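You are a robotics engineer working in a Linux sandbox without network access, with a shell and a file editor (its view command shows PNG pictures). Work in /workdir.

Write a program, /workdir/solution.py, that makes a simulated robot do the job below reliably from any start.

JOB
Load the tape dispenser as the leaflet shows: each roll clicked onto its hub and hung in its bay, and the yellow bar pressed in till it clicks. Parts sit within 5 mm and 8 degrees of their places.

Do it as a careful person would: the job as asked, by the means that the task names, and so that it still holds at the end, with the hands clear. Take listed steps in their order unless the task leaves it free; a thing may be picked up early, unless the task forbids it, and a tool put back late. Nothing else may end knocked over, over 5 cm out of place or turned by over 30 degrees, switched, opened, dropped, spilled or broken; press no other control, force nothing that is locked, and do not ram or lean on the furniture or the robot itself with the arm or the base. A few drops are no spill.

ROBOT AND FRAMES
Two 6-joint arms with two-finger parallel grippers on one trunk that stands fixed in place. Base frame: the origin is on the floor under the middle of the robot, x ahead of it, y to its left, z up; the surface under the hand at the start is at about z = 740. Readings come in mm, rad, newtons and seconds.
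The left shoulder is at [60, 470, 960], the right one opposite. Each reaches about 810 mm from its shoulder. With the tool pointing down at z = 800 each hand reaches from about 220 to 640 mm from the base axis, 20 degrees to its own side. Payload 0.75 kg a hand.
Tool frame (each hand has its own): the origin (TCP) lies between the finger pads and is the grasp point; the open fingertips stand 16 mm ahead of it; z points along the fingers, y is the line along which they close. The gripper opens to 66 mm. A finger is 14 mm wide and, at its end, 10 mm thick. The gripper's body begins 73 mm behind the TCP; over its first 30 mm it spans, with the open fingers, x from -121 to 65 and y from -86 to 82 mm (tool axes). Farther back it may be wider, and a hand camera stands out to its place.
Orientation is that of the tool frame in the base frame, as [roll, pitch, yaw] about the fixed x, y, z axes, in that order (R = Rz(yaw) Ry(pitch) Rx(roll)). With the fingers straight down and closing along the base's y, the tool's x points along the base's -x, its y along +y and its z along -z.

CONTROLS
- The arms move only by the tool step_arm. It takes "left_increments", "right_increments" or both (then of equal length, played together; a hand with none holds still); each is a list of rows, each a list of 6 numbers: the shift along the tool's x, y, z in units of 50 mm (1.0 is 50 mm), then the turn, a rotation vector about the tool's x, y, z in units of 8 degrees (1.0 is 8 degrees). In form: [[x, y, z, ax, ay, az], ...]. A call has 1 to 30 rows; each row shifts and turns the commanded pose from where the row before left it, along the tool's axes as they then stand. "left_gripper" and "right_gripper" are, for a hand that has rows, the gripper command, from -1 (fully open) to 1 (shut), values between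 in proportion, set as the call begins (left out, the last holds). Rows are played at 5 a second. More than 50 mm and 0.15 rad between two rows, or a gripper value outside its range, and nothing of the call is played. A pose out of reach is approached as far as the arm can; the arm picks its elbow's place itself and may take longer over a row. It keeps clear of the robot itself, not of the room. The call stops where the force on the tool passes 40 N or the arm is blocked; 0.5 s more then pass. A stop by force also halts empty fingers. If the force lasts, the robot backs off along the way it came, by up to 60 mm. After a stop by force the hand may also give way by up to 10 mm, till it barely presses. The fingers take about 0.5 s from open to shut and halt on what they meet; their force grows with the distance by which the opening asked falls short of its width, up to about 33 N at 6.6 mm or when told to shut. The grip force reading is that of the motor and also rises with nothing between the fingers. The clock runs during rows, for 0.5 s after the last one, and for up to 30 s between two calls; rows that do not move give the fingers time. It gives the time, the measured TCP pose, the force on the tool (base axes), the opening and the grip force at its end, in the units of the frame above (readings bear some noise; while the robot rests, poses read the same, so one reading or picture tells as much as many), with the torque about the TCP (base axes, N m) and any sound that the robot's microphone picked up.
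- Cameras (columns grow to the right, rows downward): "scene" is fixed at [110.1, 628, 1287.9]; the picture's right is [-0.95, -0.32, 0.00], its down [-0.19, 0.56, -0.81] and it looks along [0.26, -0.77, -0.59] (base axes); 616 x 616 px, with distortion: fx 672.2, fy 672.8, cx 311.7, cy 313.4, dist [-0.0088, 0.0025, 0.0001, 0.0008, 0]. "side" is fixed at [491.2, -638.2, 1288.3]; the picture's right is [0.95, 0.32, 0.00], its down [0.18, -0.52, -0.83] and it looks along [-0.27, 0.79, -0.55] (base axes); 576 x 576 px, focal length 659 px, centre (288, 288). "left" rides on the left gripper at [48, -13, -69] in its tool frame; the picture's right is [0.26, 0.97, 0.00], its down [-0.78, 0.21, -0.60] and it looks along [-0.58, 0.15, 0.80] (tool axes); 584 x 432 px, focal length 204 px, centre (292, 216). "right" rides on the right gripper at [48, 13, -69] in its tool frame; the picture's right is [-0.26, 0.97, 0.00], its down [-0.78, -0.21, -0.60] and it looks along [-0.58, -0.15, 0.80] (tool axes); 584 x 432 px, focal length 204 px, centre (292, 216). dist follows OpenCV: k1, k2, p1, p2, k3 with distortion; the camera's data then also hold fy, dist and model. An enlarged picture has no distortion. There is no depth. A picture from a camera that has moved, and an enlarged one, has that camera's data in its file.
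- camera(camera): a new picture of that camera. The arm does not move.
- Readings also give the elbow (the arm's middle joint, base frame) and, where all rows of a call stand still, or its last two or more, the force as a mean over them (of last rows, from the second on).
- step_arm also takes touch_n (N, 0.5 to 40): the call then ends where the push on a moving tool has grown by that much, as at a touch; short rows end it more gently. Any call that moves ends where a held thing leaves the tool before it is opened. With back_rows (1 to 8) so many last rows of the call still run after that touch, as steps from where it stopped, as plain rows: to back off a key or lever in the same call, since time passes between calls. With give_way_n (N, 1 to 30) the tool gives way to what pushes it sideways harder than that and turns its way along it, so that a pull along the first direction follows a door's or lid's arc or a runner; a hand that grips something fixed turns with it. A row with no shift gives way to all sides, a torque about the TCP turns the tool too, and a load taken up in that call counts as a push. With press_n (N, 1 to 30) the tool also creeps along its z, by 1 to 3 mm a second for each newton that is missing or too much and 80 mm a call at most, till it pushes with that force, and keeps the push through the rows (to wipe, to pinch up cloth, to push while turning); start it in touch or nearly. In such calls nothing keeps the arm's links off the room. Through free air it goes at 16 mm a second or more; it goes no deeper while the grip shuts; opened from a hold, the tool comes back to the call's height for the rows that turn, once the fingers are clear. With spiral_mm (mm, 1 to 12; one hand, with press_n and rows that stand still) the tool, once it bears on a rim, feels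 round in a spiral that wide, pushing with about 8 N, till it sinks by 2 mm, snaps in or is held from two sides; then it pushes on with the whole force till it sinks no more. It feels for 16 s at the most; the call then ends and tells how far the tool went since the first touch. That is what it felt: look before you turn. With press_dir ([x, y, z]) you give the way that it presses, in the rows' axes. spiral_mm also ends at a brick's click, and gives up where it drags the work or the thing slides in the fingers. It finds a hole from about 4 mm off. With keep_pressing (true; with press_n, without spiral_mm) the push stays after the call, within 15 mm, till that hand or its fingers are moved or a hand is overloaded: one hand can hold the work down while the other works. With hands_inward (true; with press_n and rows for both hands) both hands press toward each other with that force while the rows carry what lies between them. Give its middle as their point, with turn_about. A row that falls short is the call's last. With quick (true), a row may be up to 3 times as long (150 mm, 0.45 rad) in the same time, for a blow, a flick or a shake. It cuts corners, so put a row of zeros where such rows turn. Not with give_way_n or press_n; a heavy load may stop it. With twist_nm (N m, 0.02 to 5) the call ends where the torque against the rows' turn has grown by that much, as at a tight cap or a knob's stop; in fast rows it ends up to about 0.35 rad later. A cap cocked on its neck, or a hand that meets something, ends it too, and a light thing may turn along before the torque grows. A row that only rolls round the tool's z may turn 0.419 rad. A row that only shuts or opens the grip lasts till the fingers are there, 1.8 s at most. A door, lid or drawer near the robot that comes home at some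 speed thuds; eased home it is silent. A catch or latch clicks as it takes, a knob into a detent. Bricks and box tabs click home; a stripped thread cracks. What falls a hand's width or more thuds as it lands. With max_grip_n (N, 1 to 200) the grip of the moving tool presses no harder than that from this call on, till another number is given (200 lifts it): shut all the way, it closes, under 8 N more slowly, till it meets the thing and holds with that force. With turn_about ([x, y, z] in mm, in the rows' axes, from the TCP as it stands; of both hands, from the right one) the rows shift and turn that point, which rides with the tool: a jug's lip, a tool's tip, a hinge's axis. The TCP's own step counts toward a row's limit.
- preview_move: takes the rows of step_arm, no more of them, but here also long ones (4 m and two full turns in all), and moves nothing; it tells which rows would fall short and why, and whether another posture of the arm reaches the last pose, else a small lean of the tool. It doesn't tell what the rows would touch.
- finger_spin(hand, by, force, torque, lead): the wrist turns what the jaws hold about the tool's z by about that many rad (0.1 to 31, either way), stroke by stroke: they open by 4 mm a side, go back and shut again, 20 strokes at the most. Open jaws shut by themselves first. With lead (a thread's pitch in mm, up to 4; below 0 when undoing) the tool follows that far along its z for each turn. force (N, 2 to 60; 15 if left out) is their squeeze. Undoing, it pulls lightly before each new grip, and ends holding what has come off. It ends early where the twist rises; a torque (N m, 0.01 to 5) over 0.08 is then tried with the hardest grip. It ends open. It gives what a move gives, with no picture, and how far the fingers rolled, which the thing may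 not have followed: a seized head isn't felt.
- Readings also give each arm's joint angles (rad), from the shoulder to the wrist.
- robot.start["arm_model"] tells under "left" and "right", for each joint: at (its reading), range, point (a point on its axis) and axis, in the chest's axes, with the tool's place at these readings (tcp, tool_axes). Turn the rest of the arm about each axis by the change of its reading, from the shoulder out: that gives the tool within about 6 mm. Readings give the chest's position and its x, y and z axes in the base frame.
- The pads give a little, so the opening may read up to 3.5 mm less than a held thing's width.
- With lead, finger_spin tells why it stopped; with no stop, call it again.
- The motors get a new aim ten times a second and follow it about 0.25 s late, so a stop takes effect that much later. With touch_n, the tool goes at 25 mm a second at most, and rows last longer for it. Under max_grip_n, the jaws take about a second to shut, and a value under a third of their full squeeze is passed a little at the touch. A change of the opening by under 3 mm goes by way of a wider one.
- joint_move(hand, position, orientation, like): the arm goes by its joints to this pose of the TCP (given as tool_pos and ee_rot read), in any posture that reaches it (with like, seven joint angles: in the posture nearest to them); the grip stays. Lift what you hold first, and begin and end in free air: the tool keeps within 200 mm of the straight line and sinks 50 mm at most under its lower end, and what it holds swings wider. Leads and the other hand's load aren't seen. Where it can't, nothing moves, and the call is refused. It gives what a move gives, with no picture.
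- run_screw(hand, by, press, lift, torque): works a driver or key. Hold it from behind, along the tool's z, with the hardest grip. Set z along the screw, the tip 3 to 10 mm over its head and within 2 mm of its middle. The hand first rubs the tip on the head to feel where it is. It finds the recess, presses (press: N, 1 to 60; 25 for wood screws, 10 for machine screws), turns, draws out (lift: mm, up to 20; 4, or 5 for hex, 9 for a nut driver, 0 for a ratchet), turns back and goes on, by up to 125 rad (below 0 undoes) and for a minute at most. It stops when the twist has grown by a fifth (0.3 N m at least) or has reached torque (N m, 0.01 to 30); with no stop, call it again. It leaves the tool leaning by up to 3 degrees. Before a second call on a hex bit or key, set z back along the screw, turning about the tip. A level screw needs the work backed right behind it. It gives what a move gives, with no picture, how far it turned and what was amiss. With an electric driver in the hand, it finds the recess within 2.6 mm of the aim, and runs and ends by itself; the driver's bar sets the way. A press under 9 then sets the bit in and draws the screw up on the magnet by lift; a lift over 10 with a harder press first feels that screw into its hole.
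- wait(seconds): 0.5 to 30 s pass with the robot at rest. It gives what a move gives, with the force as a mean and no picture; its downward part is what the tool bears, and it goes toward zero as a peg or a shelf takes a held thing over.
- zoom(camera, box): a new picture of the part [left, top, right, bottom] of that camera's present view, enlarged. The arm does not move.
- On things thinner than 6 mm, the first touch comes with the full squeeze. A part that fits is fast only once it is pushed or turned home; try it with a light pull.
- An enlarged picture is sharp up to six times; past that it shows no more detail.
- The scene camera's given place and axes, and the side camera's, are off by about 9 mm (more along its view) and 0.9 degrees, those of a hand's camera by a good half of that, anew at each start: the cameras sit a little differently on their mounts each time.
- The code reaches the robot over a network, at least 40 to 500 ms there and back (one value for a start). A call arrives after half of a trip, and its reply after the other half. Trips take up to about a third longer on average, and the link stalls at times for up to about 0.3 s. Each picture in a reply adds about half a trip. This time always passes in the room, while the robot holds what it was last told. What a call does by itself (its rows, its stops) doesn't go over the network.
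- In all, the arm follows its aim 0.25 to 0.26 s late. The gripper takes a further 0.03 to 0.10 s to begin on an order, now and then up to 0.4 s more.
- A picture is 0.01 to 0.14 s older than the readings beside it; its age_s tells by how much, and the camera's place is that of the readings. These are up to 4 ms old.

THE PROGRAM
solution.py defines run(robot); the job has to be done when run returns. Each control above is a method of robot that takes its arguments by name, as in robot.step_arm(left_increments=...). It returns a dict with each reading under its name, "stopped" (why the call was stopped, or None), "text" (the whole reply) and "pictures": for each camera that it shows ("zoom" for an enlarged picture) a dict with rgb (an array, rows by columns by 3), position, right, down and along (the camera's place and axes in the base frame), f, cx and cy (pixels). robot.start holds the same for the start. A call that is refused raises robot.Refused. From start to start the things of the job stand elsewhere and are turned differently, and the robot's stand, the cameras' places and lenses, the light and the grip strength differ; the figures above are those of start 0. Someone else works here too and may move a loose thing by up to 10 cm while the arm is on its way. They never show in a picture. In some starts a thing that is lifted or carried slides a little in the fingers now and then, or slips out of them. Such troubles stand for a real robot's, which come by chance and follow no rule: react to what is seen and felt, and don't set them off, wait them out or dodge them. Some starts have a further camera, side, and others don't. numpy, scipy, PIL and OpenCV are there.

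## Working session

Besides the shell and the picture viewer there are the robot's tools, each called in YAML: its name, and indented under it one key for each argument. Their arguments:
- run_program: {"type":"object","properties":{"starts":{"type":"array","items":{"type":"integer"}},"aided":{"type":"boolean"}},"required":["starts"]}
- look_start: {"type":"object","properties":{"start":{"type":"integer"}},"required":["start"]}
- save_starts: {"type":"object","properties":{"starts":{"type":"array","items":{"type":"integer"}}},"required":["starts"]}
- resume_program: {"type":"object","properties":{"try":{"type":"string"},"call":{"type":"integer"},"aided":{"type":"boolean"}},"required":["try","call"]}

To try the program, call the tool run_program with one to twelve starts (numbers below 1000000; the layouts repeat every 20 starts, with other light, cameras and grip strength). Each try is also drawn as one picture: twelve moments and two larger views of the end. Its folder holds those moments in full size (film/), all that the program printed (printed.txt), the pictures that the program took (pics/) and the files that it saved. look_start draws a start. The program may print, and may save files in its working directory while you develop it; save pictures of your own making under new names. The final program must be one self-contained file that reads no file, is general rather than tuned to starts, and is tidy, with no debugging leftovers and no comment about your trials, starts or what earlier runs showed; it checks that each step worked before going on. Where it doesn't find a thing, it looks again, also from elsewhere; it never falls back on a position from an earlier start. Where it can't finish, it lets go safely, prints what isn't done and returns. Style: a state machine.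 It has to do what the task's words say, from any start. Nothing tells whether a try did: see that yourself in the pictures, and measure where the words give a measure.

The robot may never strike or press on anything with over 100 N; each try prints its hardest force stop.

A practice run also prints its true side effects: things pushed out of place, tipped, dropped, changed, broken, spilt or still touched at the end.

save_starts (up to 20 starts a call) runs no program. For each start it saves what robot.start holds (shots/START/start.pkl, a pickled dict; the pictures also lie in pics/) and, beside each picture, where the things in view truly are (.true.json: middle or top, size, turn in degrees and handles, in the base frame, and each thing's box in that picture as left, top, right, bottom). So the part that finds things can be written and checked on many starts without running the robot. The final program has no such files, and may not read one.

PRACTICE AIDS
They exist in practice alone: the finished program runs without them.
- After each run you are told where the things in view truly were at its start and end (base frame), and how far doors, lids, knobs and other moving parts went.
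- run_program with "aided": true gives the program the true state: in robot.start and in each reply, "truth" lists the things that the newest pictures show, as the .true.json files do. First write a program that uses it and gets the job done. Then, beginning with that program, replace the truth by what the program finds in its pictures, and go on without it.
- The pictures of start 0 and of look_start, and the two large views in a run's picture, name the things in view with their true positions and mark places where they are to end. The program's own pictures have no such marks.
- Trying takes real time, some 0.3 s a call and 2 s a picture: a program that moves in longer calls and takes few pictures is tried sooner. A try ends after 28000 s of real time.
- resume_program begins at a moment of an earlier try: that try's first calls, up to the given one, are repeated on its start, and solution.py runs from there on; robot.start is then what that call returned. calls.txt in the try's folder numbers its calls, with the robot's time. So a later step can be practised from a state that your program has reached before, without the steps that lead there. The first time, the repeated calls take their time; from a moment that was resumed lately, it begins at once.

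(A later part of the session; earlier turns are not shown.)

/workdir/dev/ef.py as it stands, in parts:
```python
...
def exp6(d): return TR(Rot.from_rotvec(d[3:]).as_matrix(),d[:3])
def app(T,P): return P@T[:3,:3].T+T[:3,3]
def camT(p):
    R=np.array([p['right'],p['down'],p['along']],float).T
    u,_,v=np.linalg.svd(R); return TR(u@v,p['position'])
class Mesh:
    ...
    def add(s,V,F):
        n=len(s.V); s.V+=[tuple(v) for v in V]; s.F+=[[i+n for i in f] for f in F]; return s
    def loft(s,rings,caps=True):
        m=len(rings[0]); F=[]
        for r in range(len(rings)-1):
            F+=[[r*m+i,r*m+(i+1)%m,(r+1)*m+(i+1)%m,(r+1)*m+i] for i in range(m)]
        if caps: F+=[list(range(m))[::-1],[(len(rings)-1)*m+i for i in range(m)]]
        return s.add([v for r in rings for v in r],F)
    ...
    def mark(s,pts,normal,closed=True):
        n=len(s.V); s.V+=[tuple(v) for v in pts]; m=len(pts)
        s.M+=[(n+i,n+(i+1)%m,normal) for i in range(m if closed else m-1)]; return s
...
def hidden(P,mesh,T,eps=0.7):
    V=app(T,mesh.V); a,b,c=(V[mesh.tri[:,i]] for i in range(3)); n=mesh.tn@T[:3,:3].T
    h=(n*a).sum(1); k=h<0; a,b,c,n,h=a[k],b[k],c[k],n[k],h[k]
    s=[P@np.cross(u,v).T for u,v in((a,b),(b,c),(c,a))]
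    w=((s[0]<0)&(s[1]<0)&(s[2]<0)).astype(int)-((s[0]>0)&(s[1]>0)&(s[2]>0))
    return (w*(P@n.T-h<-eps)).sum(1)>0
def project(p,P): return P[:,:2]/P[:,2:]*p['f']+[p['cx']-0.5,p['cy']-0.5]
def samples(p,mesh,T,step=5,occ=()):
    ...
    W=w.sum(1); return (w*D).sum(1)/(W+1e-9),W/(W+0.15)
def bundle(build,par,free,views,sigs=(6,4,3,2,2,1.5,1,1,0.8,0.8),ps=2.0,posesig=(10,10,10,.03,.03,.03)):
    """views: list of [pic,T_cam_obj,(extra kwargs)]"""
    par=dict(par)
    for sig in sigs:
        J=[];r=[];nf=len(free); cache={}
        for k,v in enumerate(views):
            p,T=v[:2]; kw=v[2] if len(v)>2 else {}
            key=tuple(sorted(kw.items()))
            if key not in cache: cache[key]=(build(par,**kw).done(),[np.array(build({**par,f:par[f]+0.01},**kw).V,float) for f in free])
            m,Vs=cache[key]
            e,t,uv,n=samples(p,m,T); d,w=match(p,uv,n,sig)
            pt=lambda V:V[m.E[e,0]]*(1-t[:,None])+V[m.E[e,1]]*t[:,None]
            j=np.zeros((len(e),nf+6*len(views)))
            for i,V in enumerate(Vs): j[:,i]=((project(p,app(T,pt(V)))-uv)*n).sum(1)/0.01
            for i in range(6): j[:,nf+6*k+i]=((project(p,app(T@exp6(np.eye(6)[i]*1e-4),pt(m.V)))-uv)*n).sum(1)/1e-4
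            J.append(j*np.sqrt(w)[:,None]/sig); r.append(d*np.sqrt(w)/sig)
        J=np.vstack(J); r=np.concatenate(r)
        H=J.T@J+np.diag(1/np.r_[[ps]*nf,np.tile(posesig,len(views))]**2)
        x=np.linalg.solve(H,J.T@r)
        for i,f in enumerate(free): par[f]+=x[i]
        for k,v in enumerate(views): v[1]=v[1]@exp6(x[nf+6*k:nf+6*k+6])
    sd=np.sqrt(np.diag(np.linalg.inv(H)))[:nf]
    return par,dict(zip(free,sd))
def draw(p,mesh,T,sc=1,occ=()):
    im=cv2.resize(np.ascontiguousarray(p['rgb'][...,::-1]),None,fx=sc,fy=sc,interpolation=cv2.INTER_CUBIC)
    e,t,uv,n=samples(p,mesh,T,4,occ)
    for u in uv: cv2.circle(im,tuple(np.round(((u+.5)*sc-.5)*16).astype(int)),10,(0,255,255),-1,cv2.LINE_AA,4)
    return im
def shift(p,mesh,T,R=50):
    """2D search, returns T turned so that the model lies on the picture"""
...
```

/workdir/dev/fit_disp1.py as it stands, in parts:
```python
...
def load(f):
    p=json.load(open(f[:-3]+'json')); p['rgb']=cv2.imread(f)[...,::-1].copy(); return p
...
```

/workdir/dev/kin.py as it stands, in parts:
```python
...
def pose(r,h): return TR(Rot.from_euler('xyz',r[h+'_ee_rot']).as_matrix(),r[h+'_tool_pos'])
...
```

View /tmp/z.png

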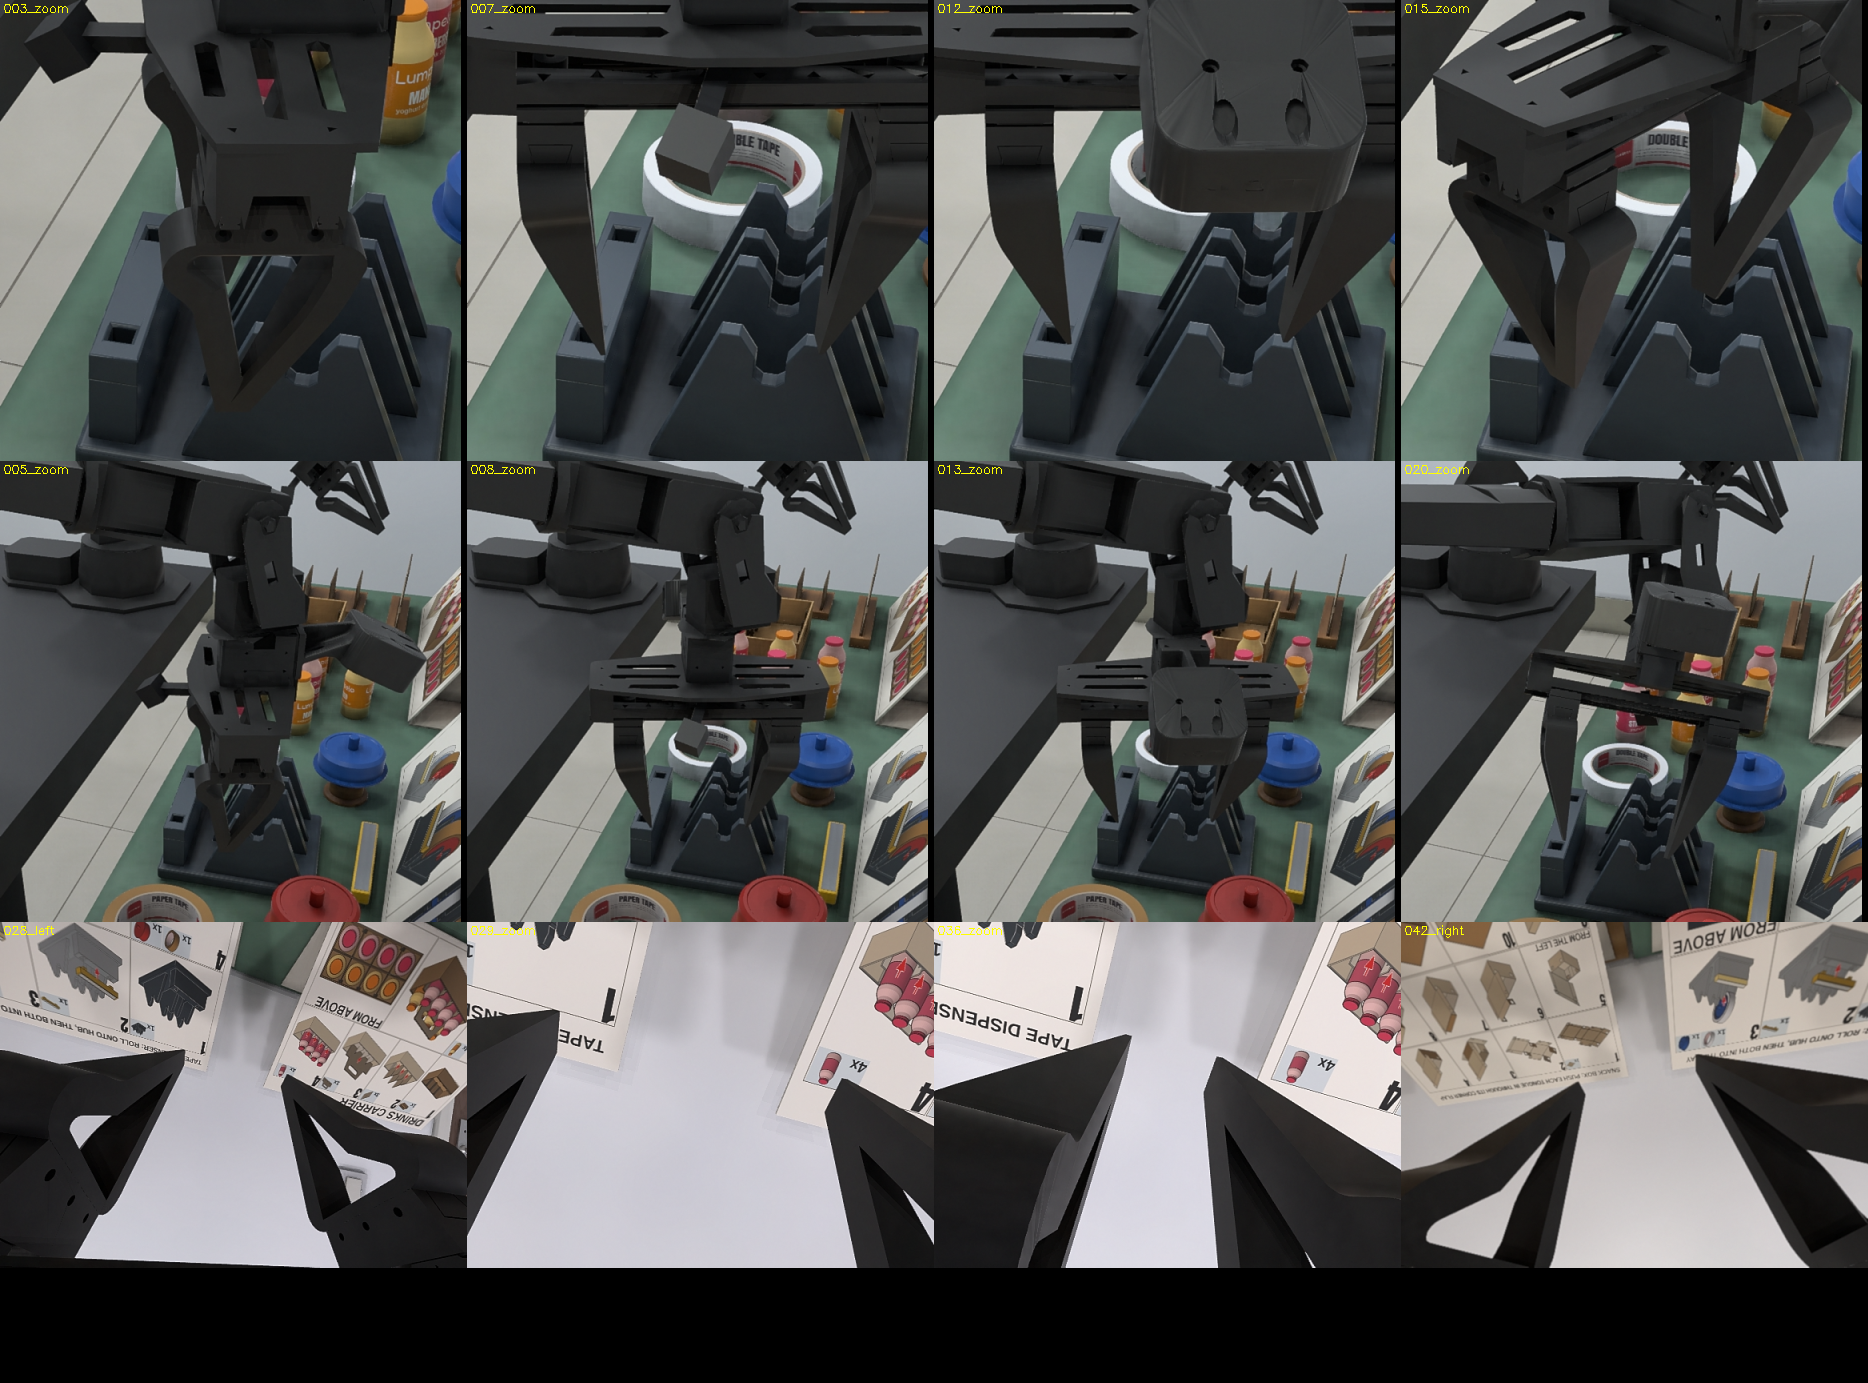

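```bash
cd /workdir; cat > dev/fit_fing.py <<'E'
import sys; sys.path.insert(0,'dev')
from ef import *; import pickle,ef
from kin import pose
np.set_printoptions(linewidth=220,suppress=True,precision=2)
ZB=-28
def build(q,op=65.8):
    globals().update(q); m=Mesh()
    for s in(1,-1):
        y=lambda v:s*(op/2+v)
        tip=[(x0,y(p0),16),(x1,y(p0),16),(x1,y(t0),16),(x0,y(t0),16)]
        back=[(xb,y(p1),ZB),(xa,y(p1),ZB),(xa+da,y(ta),ZB),(xb,y(tb),ZB)]
        n=len(m.V); m.add(tip+back,[[0,1,2,3][::s],[0,4,5,1][::s],[1,5,6,2][::s],[2,6,7,3][::s],[3,7,4,0][::s]])
        m.mark([(wb,y(p1),ZB),(wx,y(p0+(p1-p0)*(16-wz)/(16-ZB)),wz),(wa,y(p1),ZB)],(0,-s,0),closed=False)
    return m
done0=Mesh.done
def done(s,crease=25):
    done0(s,crease); k=~((s.V[s.E[:,0],2]==ZB)&(s.V[s.E[:,1],2]==ZB)); s.E,s.na,s.nb,s.sharp=s.E[k],s.na[k],s.nb[k],s.sharp[k]; return s
Mesh.done=done
par=dict(x0=-1.5,x1=8.3,p0=0,p1=0,t0=1,xa=16,xb=-28,da=0,ta=16,tb=16,wb=-18,wa=8,wx=1,wz=3)
def coarse(p,m,T,R=12):
    best=None
    f=cv2.GaussianBlur(p['rgb'].astype(np.float32),(0,0),2.0); b=f.mean(2,keepdims=True)+30
    gx=cv2.Sobel(f,-1,1,0)/8/b; gy=cv2.Sobel(f,-1,0,1)/8/b
    e,t,uv,n=samples(p,m,T,8); P=app(T,m.V[m.E[e,0]]*(1-t[:,None])+m.V[m.E[e,1]]*t[:,None])
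    g=np.arange(-R,R+.1,1.); D=np.stack(np.meshgrid(g,g,g),-1).reshape(-1,3)
    Q=P[None]+D[:,None]; u=np.round(project(p,Q.reshape(-1,3))).astype(int); u=np.clip(u,0,[f.shape[1]-1,f.shape[0]-1])
    G=np.linalg.norm(gx[u[:,1],u[:,0]].reshape(len(D),-1,3)*n[None,:,:1]+gy[u[:,1],u[:,0]].reshape(len(D),-1,3)*n[None,:,1:],axis=2)
    S=(G/(G+.08)).mean(1); T=T.copy(); T[:3,3]+=D[S.argmax()]; return T
if __name__=='__main__':
    out=pickle.load(open('runs/007_start0/log.pkl','rb')); vs=[]; 
    for tag,p,X,op in out:
        if tag=='finger':
            T=np.linalg.inv(camT(p))@X; vs.append([p,shift(p,build(par,op).done(),T,100),{'op':op}])
    ns=len(vs); T0=[]
    for s in range(20):
        d=pickle.load(open(f'shots/{s}/start.pkl','rb'))
        for h in('left','right'):
            p=d['pictures'][h]; T=np.linalg.inv(camT(p))@pose(d,h); T0.append(T); vs.append([p,coarse(p,build(par).done(),T),{'op':65.8}])
    for it in range(2):
        bundle(build,par,[],vs,sigs=(6,4,3),posesig=(5,5,5,.001,.001,.001))
        par,sd=bundle(build,par,[k for k in par if k not in('x1','p0')],vs,sigs=(6,5,4,3,3,2,2,1.5,1.5,1,1,1),posesig=(5,5,5,.001,.001,.001))
        print({k:round(float(v),1) for k,v in par.items()})
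        if it==0:
            for v,T in zip(vs[ns:],T0): v[1]=coarse(v[0],build(par).done(),T)
    D=np.array([(lambda E:np.r_[np.linalg.inv(v[1])[:3,3]-np.linalg.inv(T)[:3,3],np.degrees(Rot.from_matrix(E[:3,:3]).as_rotvec())])(np.linalg.inv(v[1])@T) for v,T in zip(vs[ns:],T0)])
    print(D[:2]); print(D[::2].mean(0),D[1::2].mean(0),D.std(0),np.abs(D).max(0))
    ims=[cv2.resize(draw(v[0],build(par,**v[2]).done(),v[1]),(500,500)) for v in vs[:4]]+[cv2.resize(draw(v[0],build(par,**v[2]).done(),v[1],2)[200:700,330:830],(500,500)) for v in vs[ns:ns+4]]
    cv2.imwrite('/tmp/z.png',np.vstack([np.hstack(ims[:4]),np.hstack(ims[4:])]))
E
python3 dev/fit_fing.py
```

```text
{'x0': -1.6, 'x1': 8.3, 'p0': 0.0, 'p1': 4.4, 't0': 0.0, 'xa': 21.4, 'xb': -18.0, 'da': -4.4, 'ta': 18.9, 'tb': 18.3, 'wb': -17.7, 'wa': 7.4, 'wx': -3.3, 'wz': 12.2}
{'x0': -1.7, 'x1': 8.3, 'p0': 0.0, 'p1': 4.5, 't0': 0.3, 'xa': 21.6, 'xb': -17.8, 'da': -4.8, 'ta': 19.6, 'tb': 18.8, 'wb': -17.8, 'wa': 7.5, 'wx': -3.6, 'wz': 10.8}
[[ 1.89 -3.17 -8.94 -0.07  0.06 -0.09]
 [ 0.22 -1.17  5.61  0.02  0.01 -0.09]]
[-0.8  -0.83 -0.28  0.09  0.02 -0.29] [-1.28 -0.02  0.47 -0.06  0.06  0.28] [4.14 3.18 5.23 0.16 0.1  0.33] [ 8.05  7.41 10.71  0.37  0.31  0.68]
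```

View /tmp/z.png

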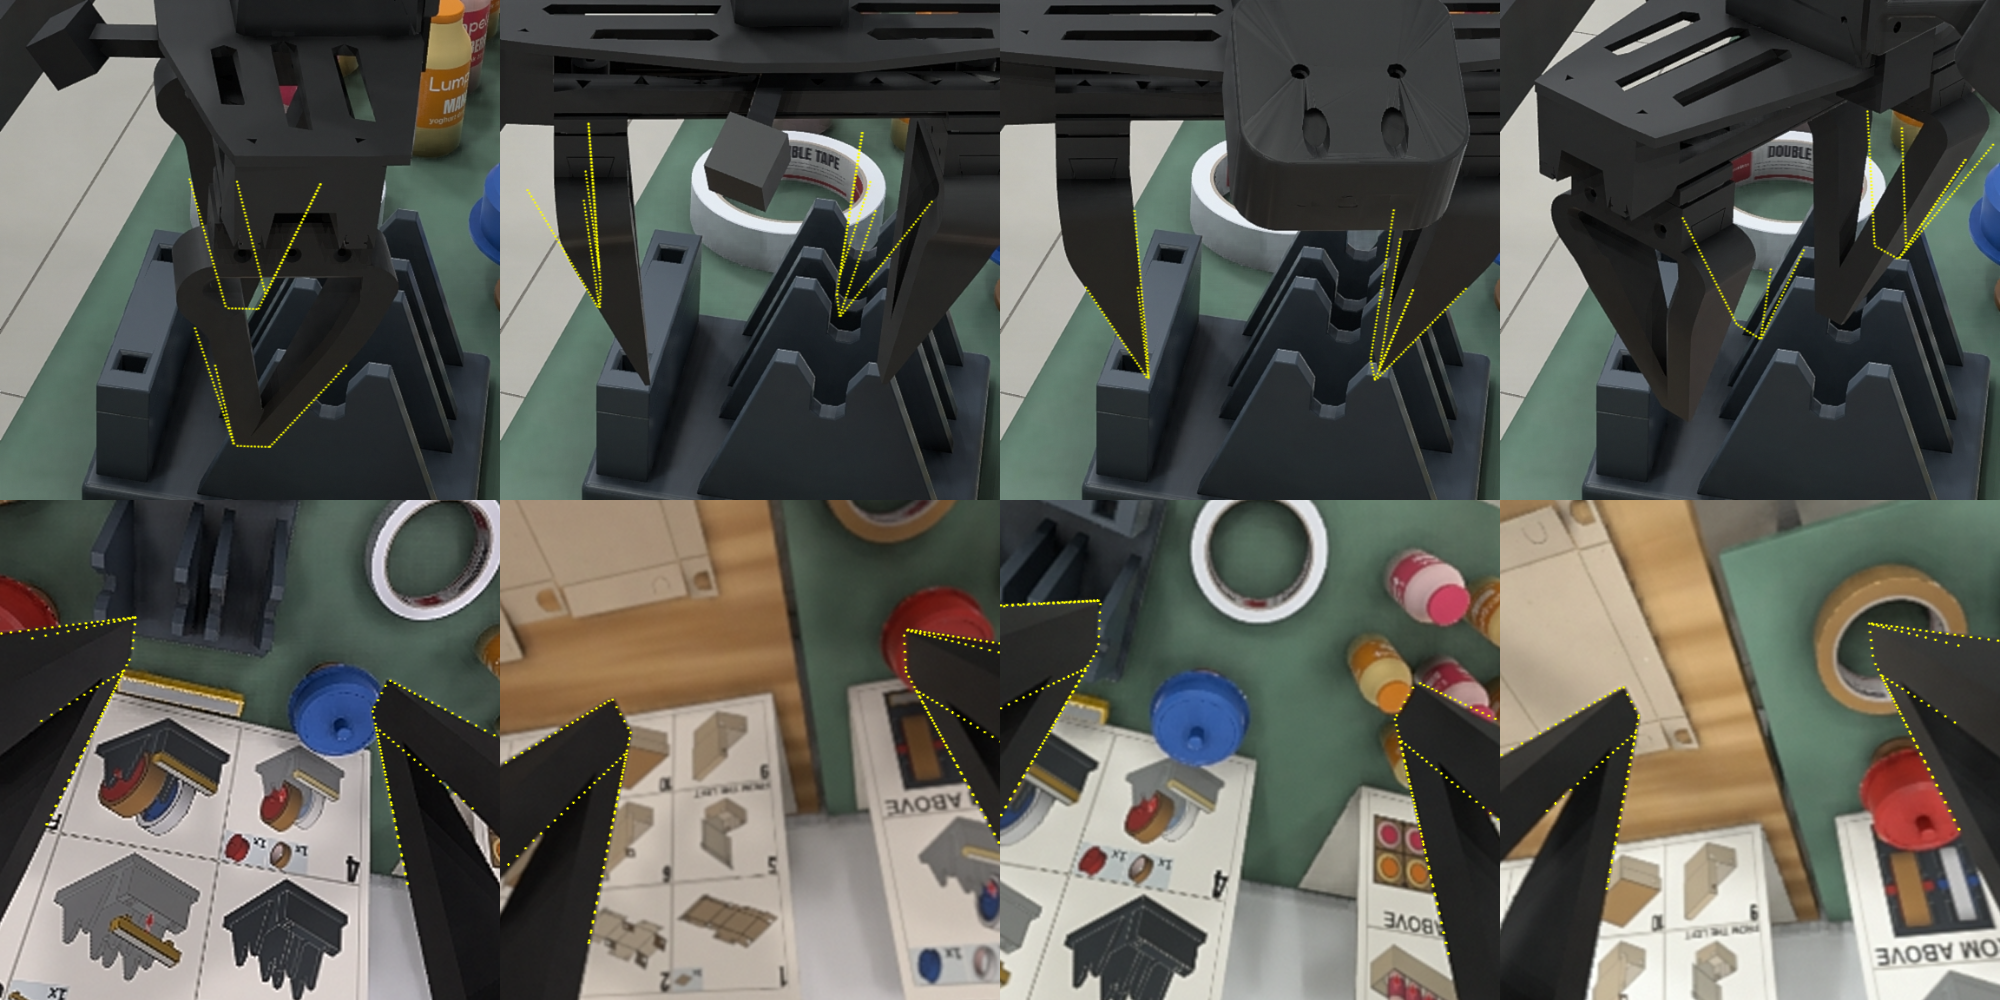

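```bash
cd /workdir; python3 - <<'E'
s=open('dev/ef.py').read()
s=s.replace("posesig=(10,10,10,.03,.03,.03)):","posesig=(10,10,10,.03,.03,.03),groups=None):\n    groups=groups or list(range(len(views)))")
s=s.replace("j[:,nf+6*k+i]","j[:,nf+6*groups[k]+i]").replace("exp6(x[nf+6*k:nf+6*k+6])","exp6(x[nf+6*groups[k]:][:6])")
open('dev/ef.py','w').write(s)
E
cat > dev/fit_fing2.py <<'E'
import sys; sys.path.insert(0,'dev')
from fit_fing import *
def build(q,op=65.8):
    globals().update(q); m=Mesh()
    for s in(1,-1):
        y=lambda v:s*(op/2+v)
        tip=[(x0,y(p0),16),(x1,y(p0),16),(x1,y(t0),16),(x0,y(t0),16)]
        back=[(xb,y(p2),ZB),(xa,y(p1),ZB),(xa+da,y(ta),ZB),(xb,y(tb),ZB)]
        m.add(tip+back,[[0,1,2,3][::s],[0,4,5,1][::s],[1,5,6,2][::s],[2,6,7,3][::s],[3,7,4,0][::s]])
    return m.done(crease=170) if 0 else m
d1=Mesh.done
Mesh.done=lambda s,crease=0: d1(s,179)
par=dict(x0=-1.6,x1=8.3,p0=0,p1=2,p2=2,t0=0.5,xa=19,xb=-22,da=0,ta=18,tb=18)
out=pickle.load(open('runs/007_start0/log.pkl','rb')); vs=[];G=[];T0=[]
for g,h in enumerate(('left','right')):
    L=[o for o in out if o[0].startswith(h)]; Tn=np.linalg.inv(camT(L[0][1]))@L[0][2]; T=coarse(L[0][1],build(par).done(),Tn)
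    for _,p,X,op in L[:6]: vs.append([p,T,{'op':op}]); G.append(g); T0.append(Tn)
for s in range(20):
    d=pickle.load(open(f'shots/{s}/start.pkl','rb'))
    for h in('left','right'):
        p=d['pictures'][h]; T=np.linalg.inv(camT(p))@pose(d,h); T0.append(T); vs.append([p,coarse(p,build(par).done(),T),{'op':65.8}]); G.append(G[-1]+1)
for it in range(3):
    par,sd=bundle(build,par,[k for k in par if k not in('x1','t0')],vs,sigs=(6,5,4,3,3,2,2,1.5,1.5,1,1,1)[it*3:],posesig=(5,5,5,.001,.001,.001),groups=G)
    print({k:round(float(v),1) for k,v in par.items()})
print({k:round(float(v),2) for k,v in sd.items()})
D=np.array([(lambda E:np.r_[np.linalg.inv(v[1])[:3,3]-np.linalg.inv(T)[:3,3],np.degrees(Rot.from_matrix(E[:3,:3]).as_rotvec())])(np.linalg.inv(v[1])@T) for v,T in zip(vs,T0)])
print(D[[0,6,12,13]]);D=D[12:]; print(D[::2].mean(0),D[1::2].mean(0),D.std(0),np.abs(D).max(0))
def body(op):
    m=Mesh()
    for s in(1,-1):
        m.loft([[(x,s*(op/2+y),z) for x,y in((a,-1),(b,-1),(b,t),(a,t))][::-s] for z,a,b,t in((17,-3,9.5,2),(-28,-27,21,20),(-42,-33,25,21),(-56,-30,22,22),(-75,-26,20,24))])
    return d1(m)
ims=[draw(v[0],build(par,**v[2]).done(),v[1]) for v in [vs[i] for i in(1,3,5)]]
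for i in(0,4,6,8,20,31):
    v=vs[i]; im=v[0]['rgb'][...,::-1].copy(); yy,xx=np.mgrid[0:432:4,0:584:4]; P=np.c_[(xx.ravel()-292)/203.6,(yy.ravel()-216)/203.6,np.ones(xx.size)]*300
    k=hidden(P,body(v[2]['op']),v[1]); im[yy.ravel()[k],xx.ravel()[k]]=(0,255,255); ims.append(im)
cv2.imwrite('/tmp/z.png',np.vstack([np.hstack(ims[i:i+3]) for i in(0,3,6)]))
E
python3 dev/fit_fing2.py
```

```text
{'x0': -1.8, 'x1': 8.3, 'p0': -0.0, 'p1': 2.5, 'p2': 4.1, 't0': 0.5, 'xa': 17.8, 'xb': -17.0, 'da': -1.2, 'ta': 21.6, 'tb': 18.0}
{'x0': -1.8, 'x1': 8.3, 'p0': -0.0, 'p1': 2.5, 'p2': 4.1, 't0': 0.5, 'xa': 17.8, 'xb': -17.1, 'da': -1.2, 'ta': 21.6, 'tb': 18.0}
{'x0': -1.8, 'x1': 8.3, 'p0': -0.0, 'p1': 2.5, 'p2': 4.1, 't0': 0.5, 'xa': 17.7, 'xb': -17.1, 'da': -1.2, 'ta': 21.6, 'tb': 18.0}
{'x0': 0.04, 'p0': 0.02, 'p1': 2.0, 'p2': 0.04, 'xa': 1.41, 'xb': 0.11, 'da': 1.41, 'ta': 0.13, 'tb': 2.0}
[[ 1.67 -3.45 -8.4  -0.56  0.29  0.12]
 [ 0.91 -2.61  5.99 -0.37 -0.43 -0.68]
 [ 1.96 -2.78 -8.63 -0.22  0.07  0.32]
 [ 0.47 -1.47  6.32  0.15 -0.12 -0.38]]
[-0.4  -0.69 -0.59  0.01 -0.05 -0.07] [-1.27 -0.25  0.73  0.02  0.07  0.06] [4.07 3.13 4.98 0.19 0.2  0.31] [ 8.37  7.35 11.2   0.48  0.49  0.96]
```

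View /tmp/z.png

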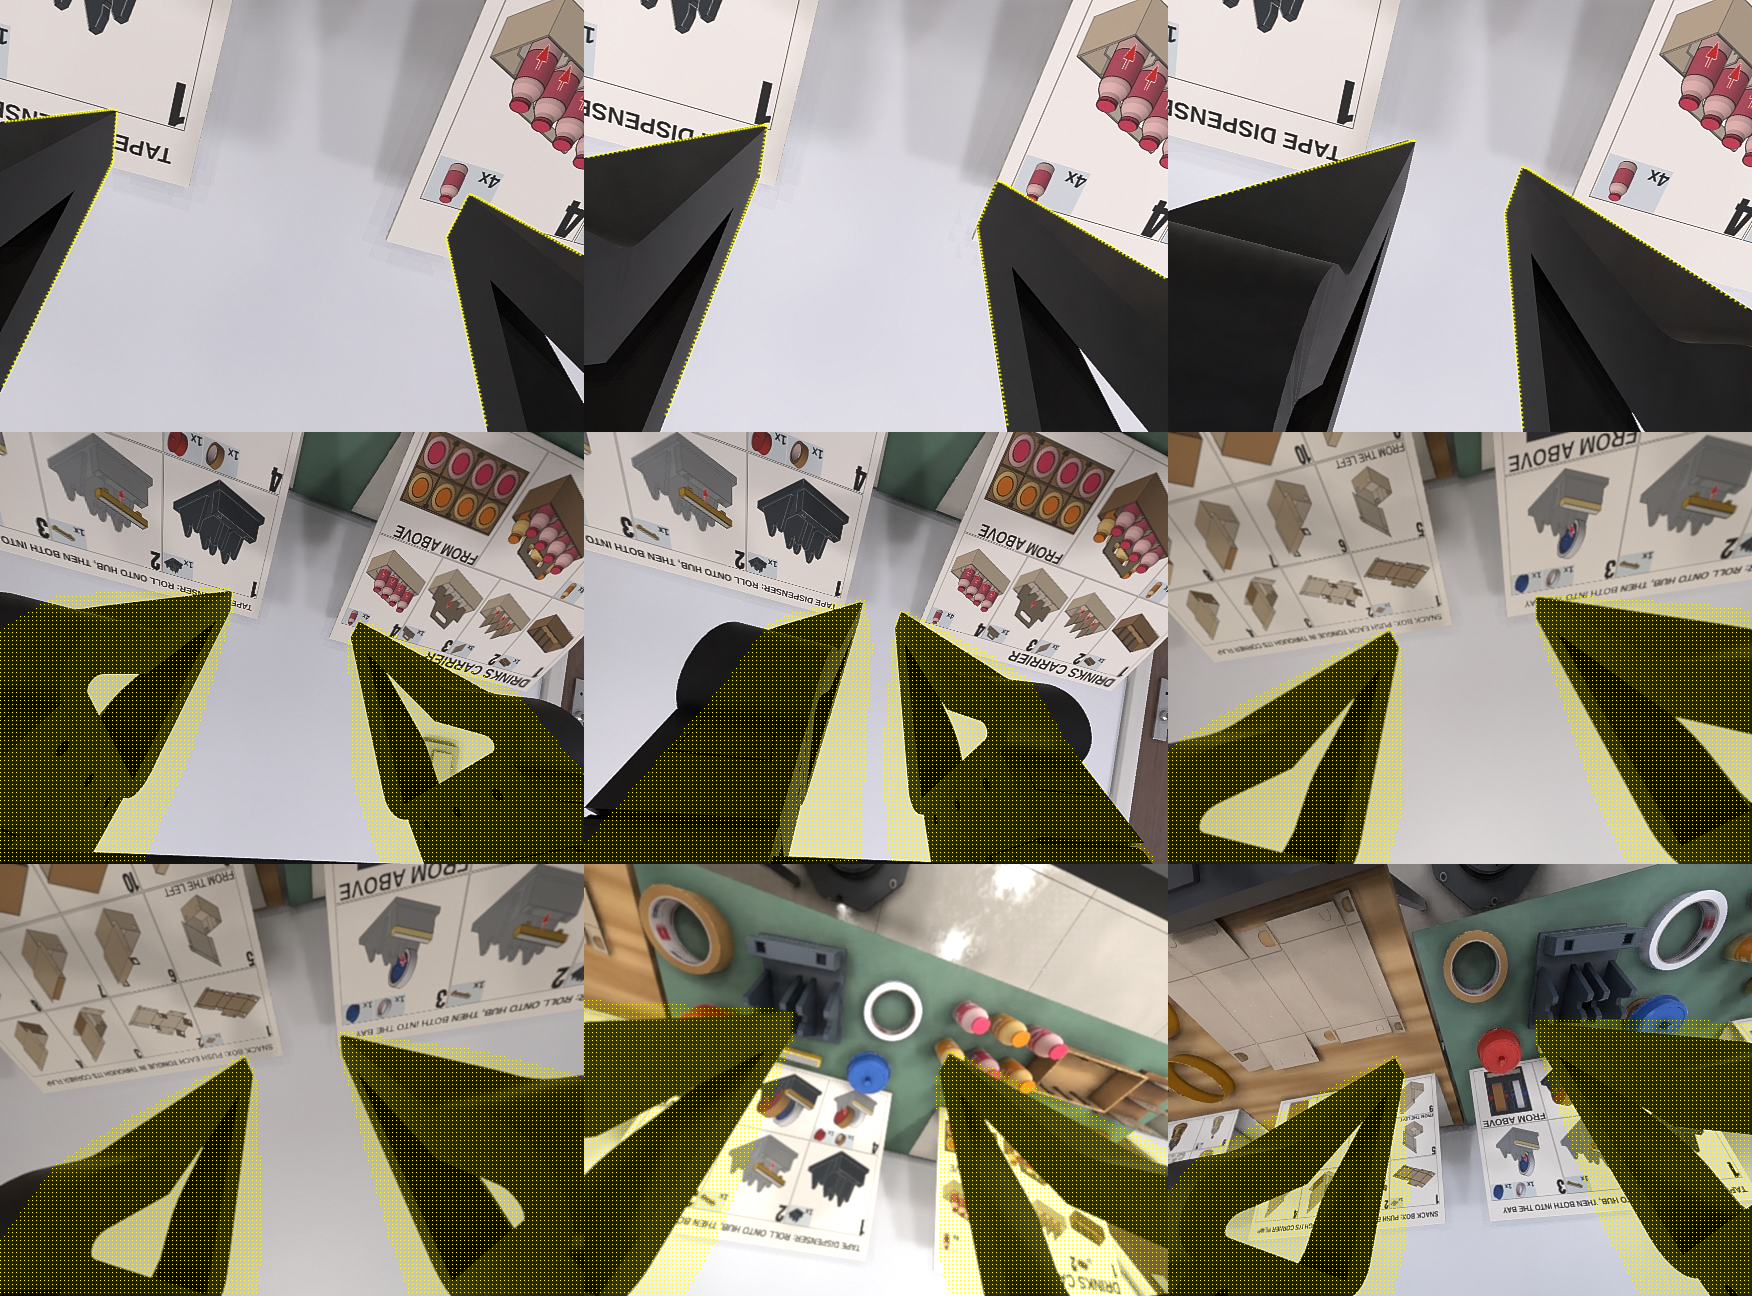

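```bash
cd /workdir; ls; ls dev runs; cat dev/kin.py; cat dev/arm0.py
```

```text
dev
pics
runs
shots
solution.py
start0
tools
dev:
an1.py
an2.py
an3.py
an4.py
arm0.py
disp.pkl
ef.py
exp1.py
exp2.py
exp3.py
fit_disp0.py
fit_disp1.py
fit_fing.py
fit_fing2.py
fit_parts.py
kin.py

runs:
002_start5
003_start0
004_start0
004_start18
005_start0
006_start0
007_start0
import numpy as np, cv2, pickle
from scipy.spatial.transform import Rotation as Rot
def TR(R=None,p=(0,0,0)):
    T=np.eye(4); T[:3,3]=p
    if R is not None: T[:3,:3]=R
    return T
def rot(ax,a): return Rot.from_rotvec(np.eye(3)[ax]*a).as_matrix()
RT=np.array([[0,0,1],[0,1,0],[-1,0,0.]]); DOWN=np.diag([-1.,1,-1])
UP=np.hypot(59.55,300); UA=np.arctan2(59.55,300)
LIM=np.array([[-3.05,3.05],[-1.81,1.22],[.04,3.1],[-3.05,3.05],[-1.83,2.19],[-3.05,3.05]])
def fk(h,q):
    s=-1 if h=='left' else 1
    A=rot(2,s*q[0]); p=np.array([60,-470*s,960.])+A@rot(1,q[1])@[59.55,0,300]
    A=A@rot(1,q[1]+q[2]-np.pi/2); p=p+A[:,0]*300
    A=A@rot(0,s*q[3])@rot(1,q[4])@rot(0,s*q[5])@RT
    return TR(A,p+A[:,2]*199.7)
def ik(h,T,near=None):
    s=-1 if h=='left' else 1
    w=T[:3,3]-T[:3,2]*199.7-[60,-470*s,960]; d=np.linalg.norm(w)
    if d>UP+299.9: return None
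    hd=np.arctan2(w[1],w[0]); el=np.arctan2(w[2],np.hypot(*w[:2]))
    a=np.arccos((UP**2+d*d-300**2)/(2*UP*d)); b=np.arccos((300**2+d*d-UP**2)/(600*d))
    q1=np.pi/2-el-a-UA; pit=b-el
    M=(rot(2,hd)@rot(1,pit)).T@T[:3,:3]@RT.T; out=[]
    for f in(1,-1):
        q=np.array([s*hd,q1,pit-q1+np.pi/2,s*np.arctan2(f*M[1,0],-f*M[2,0]),f*np.arccos(np.clip(M[0,0],-1,1)),s*np.arctan2(f*M[0,1],f*M[0,2])])
        if near is not None: q[[3,5]]+=2*np.pi*np.round((near-q)[[3,5]]/2/np.pi)
        out.append(q)
    if near is None: return out
    return min(out,key=lambda q:np.abs(q-near).sum())
def pose(r,h): return TR(Rot.from_euler('xyz',r[h+'_ee_rot']).as_matrix(),r[h+'_tool_pos'])
def joints(r,h): return np.delete(r[h+'_joint angles'],2)
def row(A,B):
    D=np.linalg.inv(A)@B
    return [float(v) for v in np.r_[D[:3,3]/50,np.degrees(Rot.from_matrix(D[:3,:3]).as_rotvec())/8]]
class Arm:
    def __init__(s,robot,h,log): s.robot=robot; s.h=h; s.r=robot.start; s.c=ik(h,pose(s.r,h),joints(s.r,h)); s.log=log
    def to(s,q,tag='',still=0,**kw):
        n=1
        while True:
            Ts=[fk(s.h,s.c+(q-s.c)*i/n) for i in range(n+1)]; rows=[row(a,b) for a,b in zip(Ts,Ts[1:])]
            if max(max(np.linalg.norm(r[:3])/.8,np.linalg.norm(r[3:])) for r in rows)<1: break
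            n+=1
        rows+=[[0]*6]*still
        for i in range(0,len(rows),30): s.r=s.robot.step_arm(**{s.h+'_increments':rows[i:i+30]},**kw)
        s.c=q.copy(); s.log.append(dict(h=s.h,tag=tag,c=q.copy(),r={k:v for k,v in s.r.items() if k!='pictures'}))
        if s.r['stopped']: print(tag,s.r['stopped'])
    def pic(s): s.log[-1]['pic']=s.robot.camera(camera=s.h)['pictures'][s.h]
```

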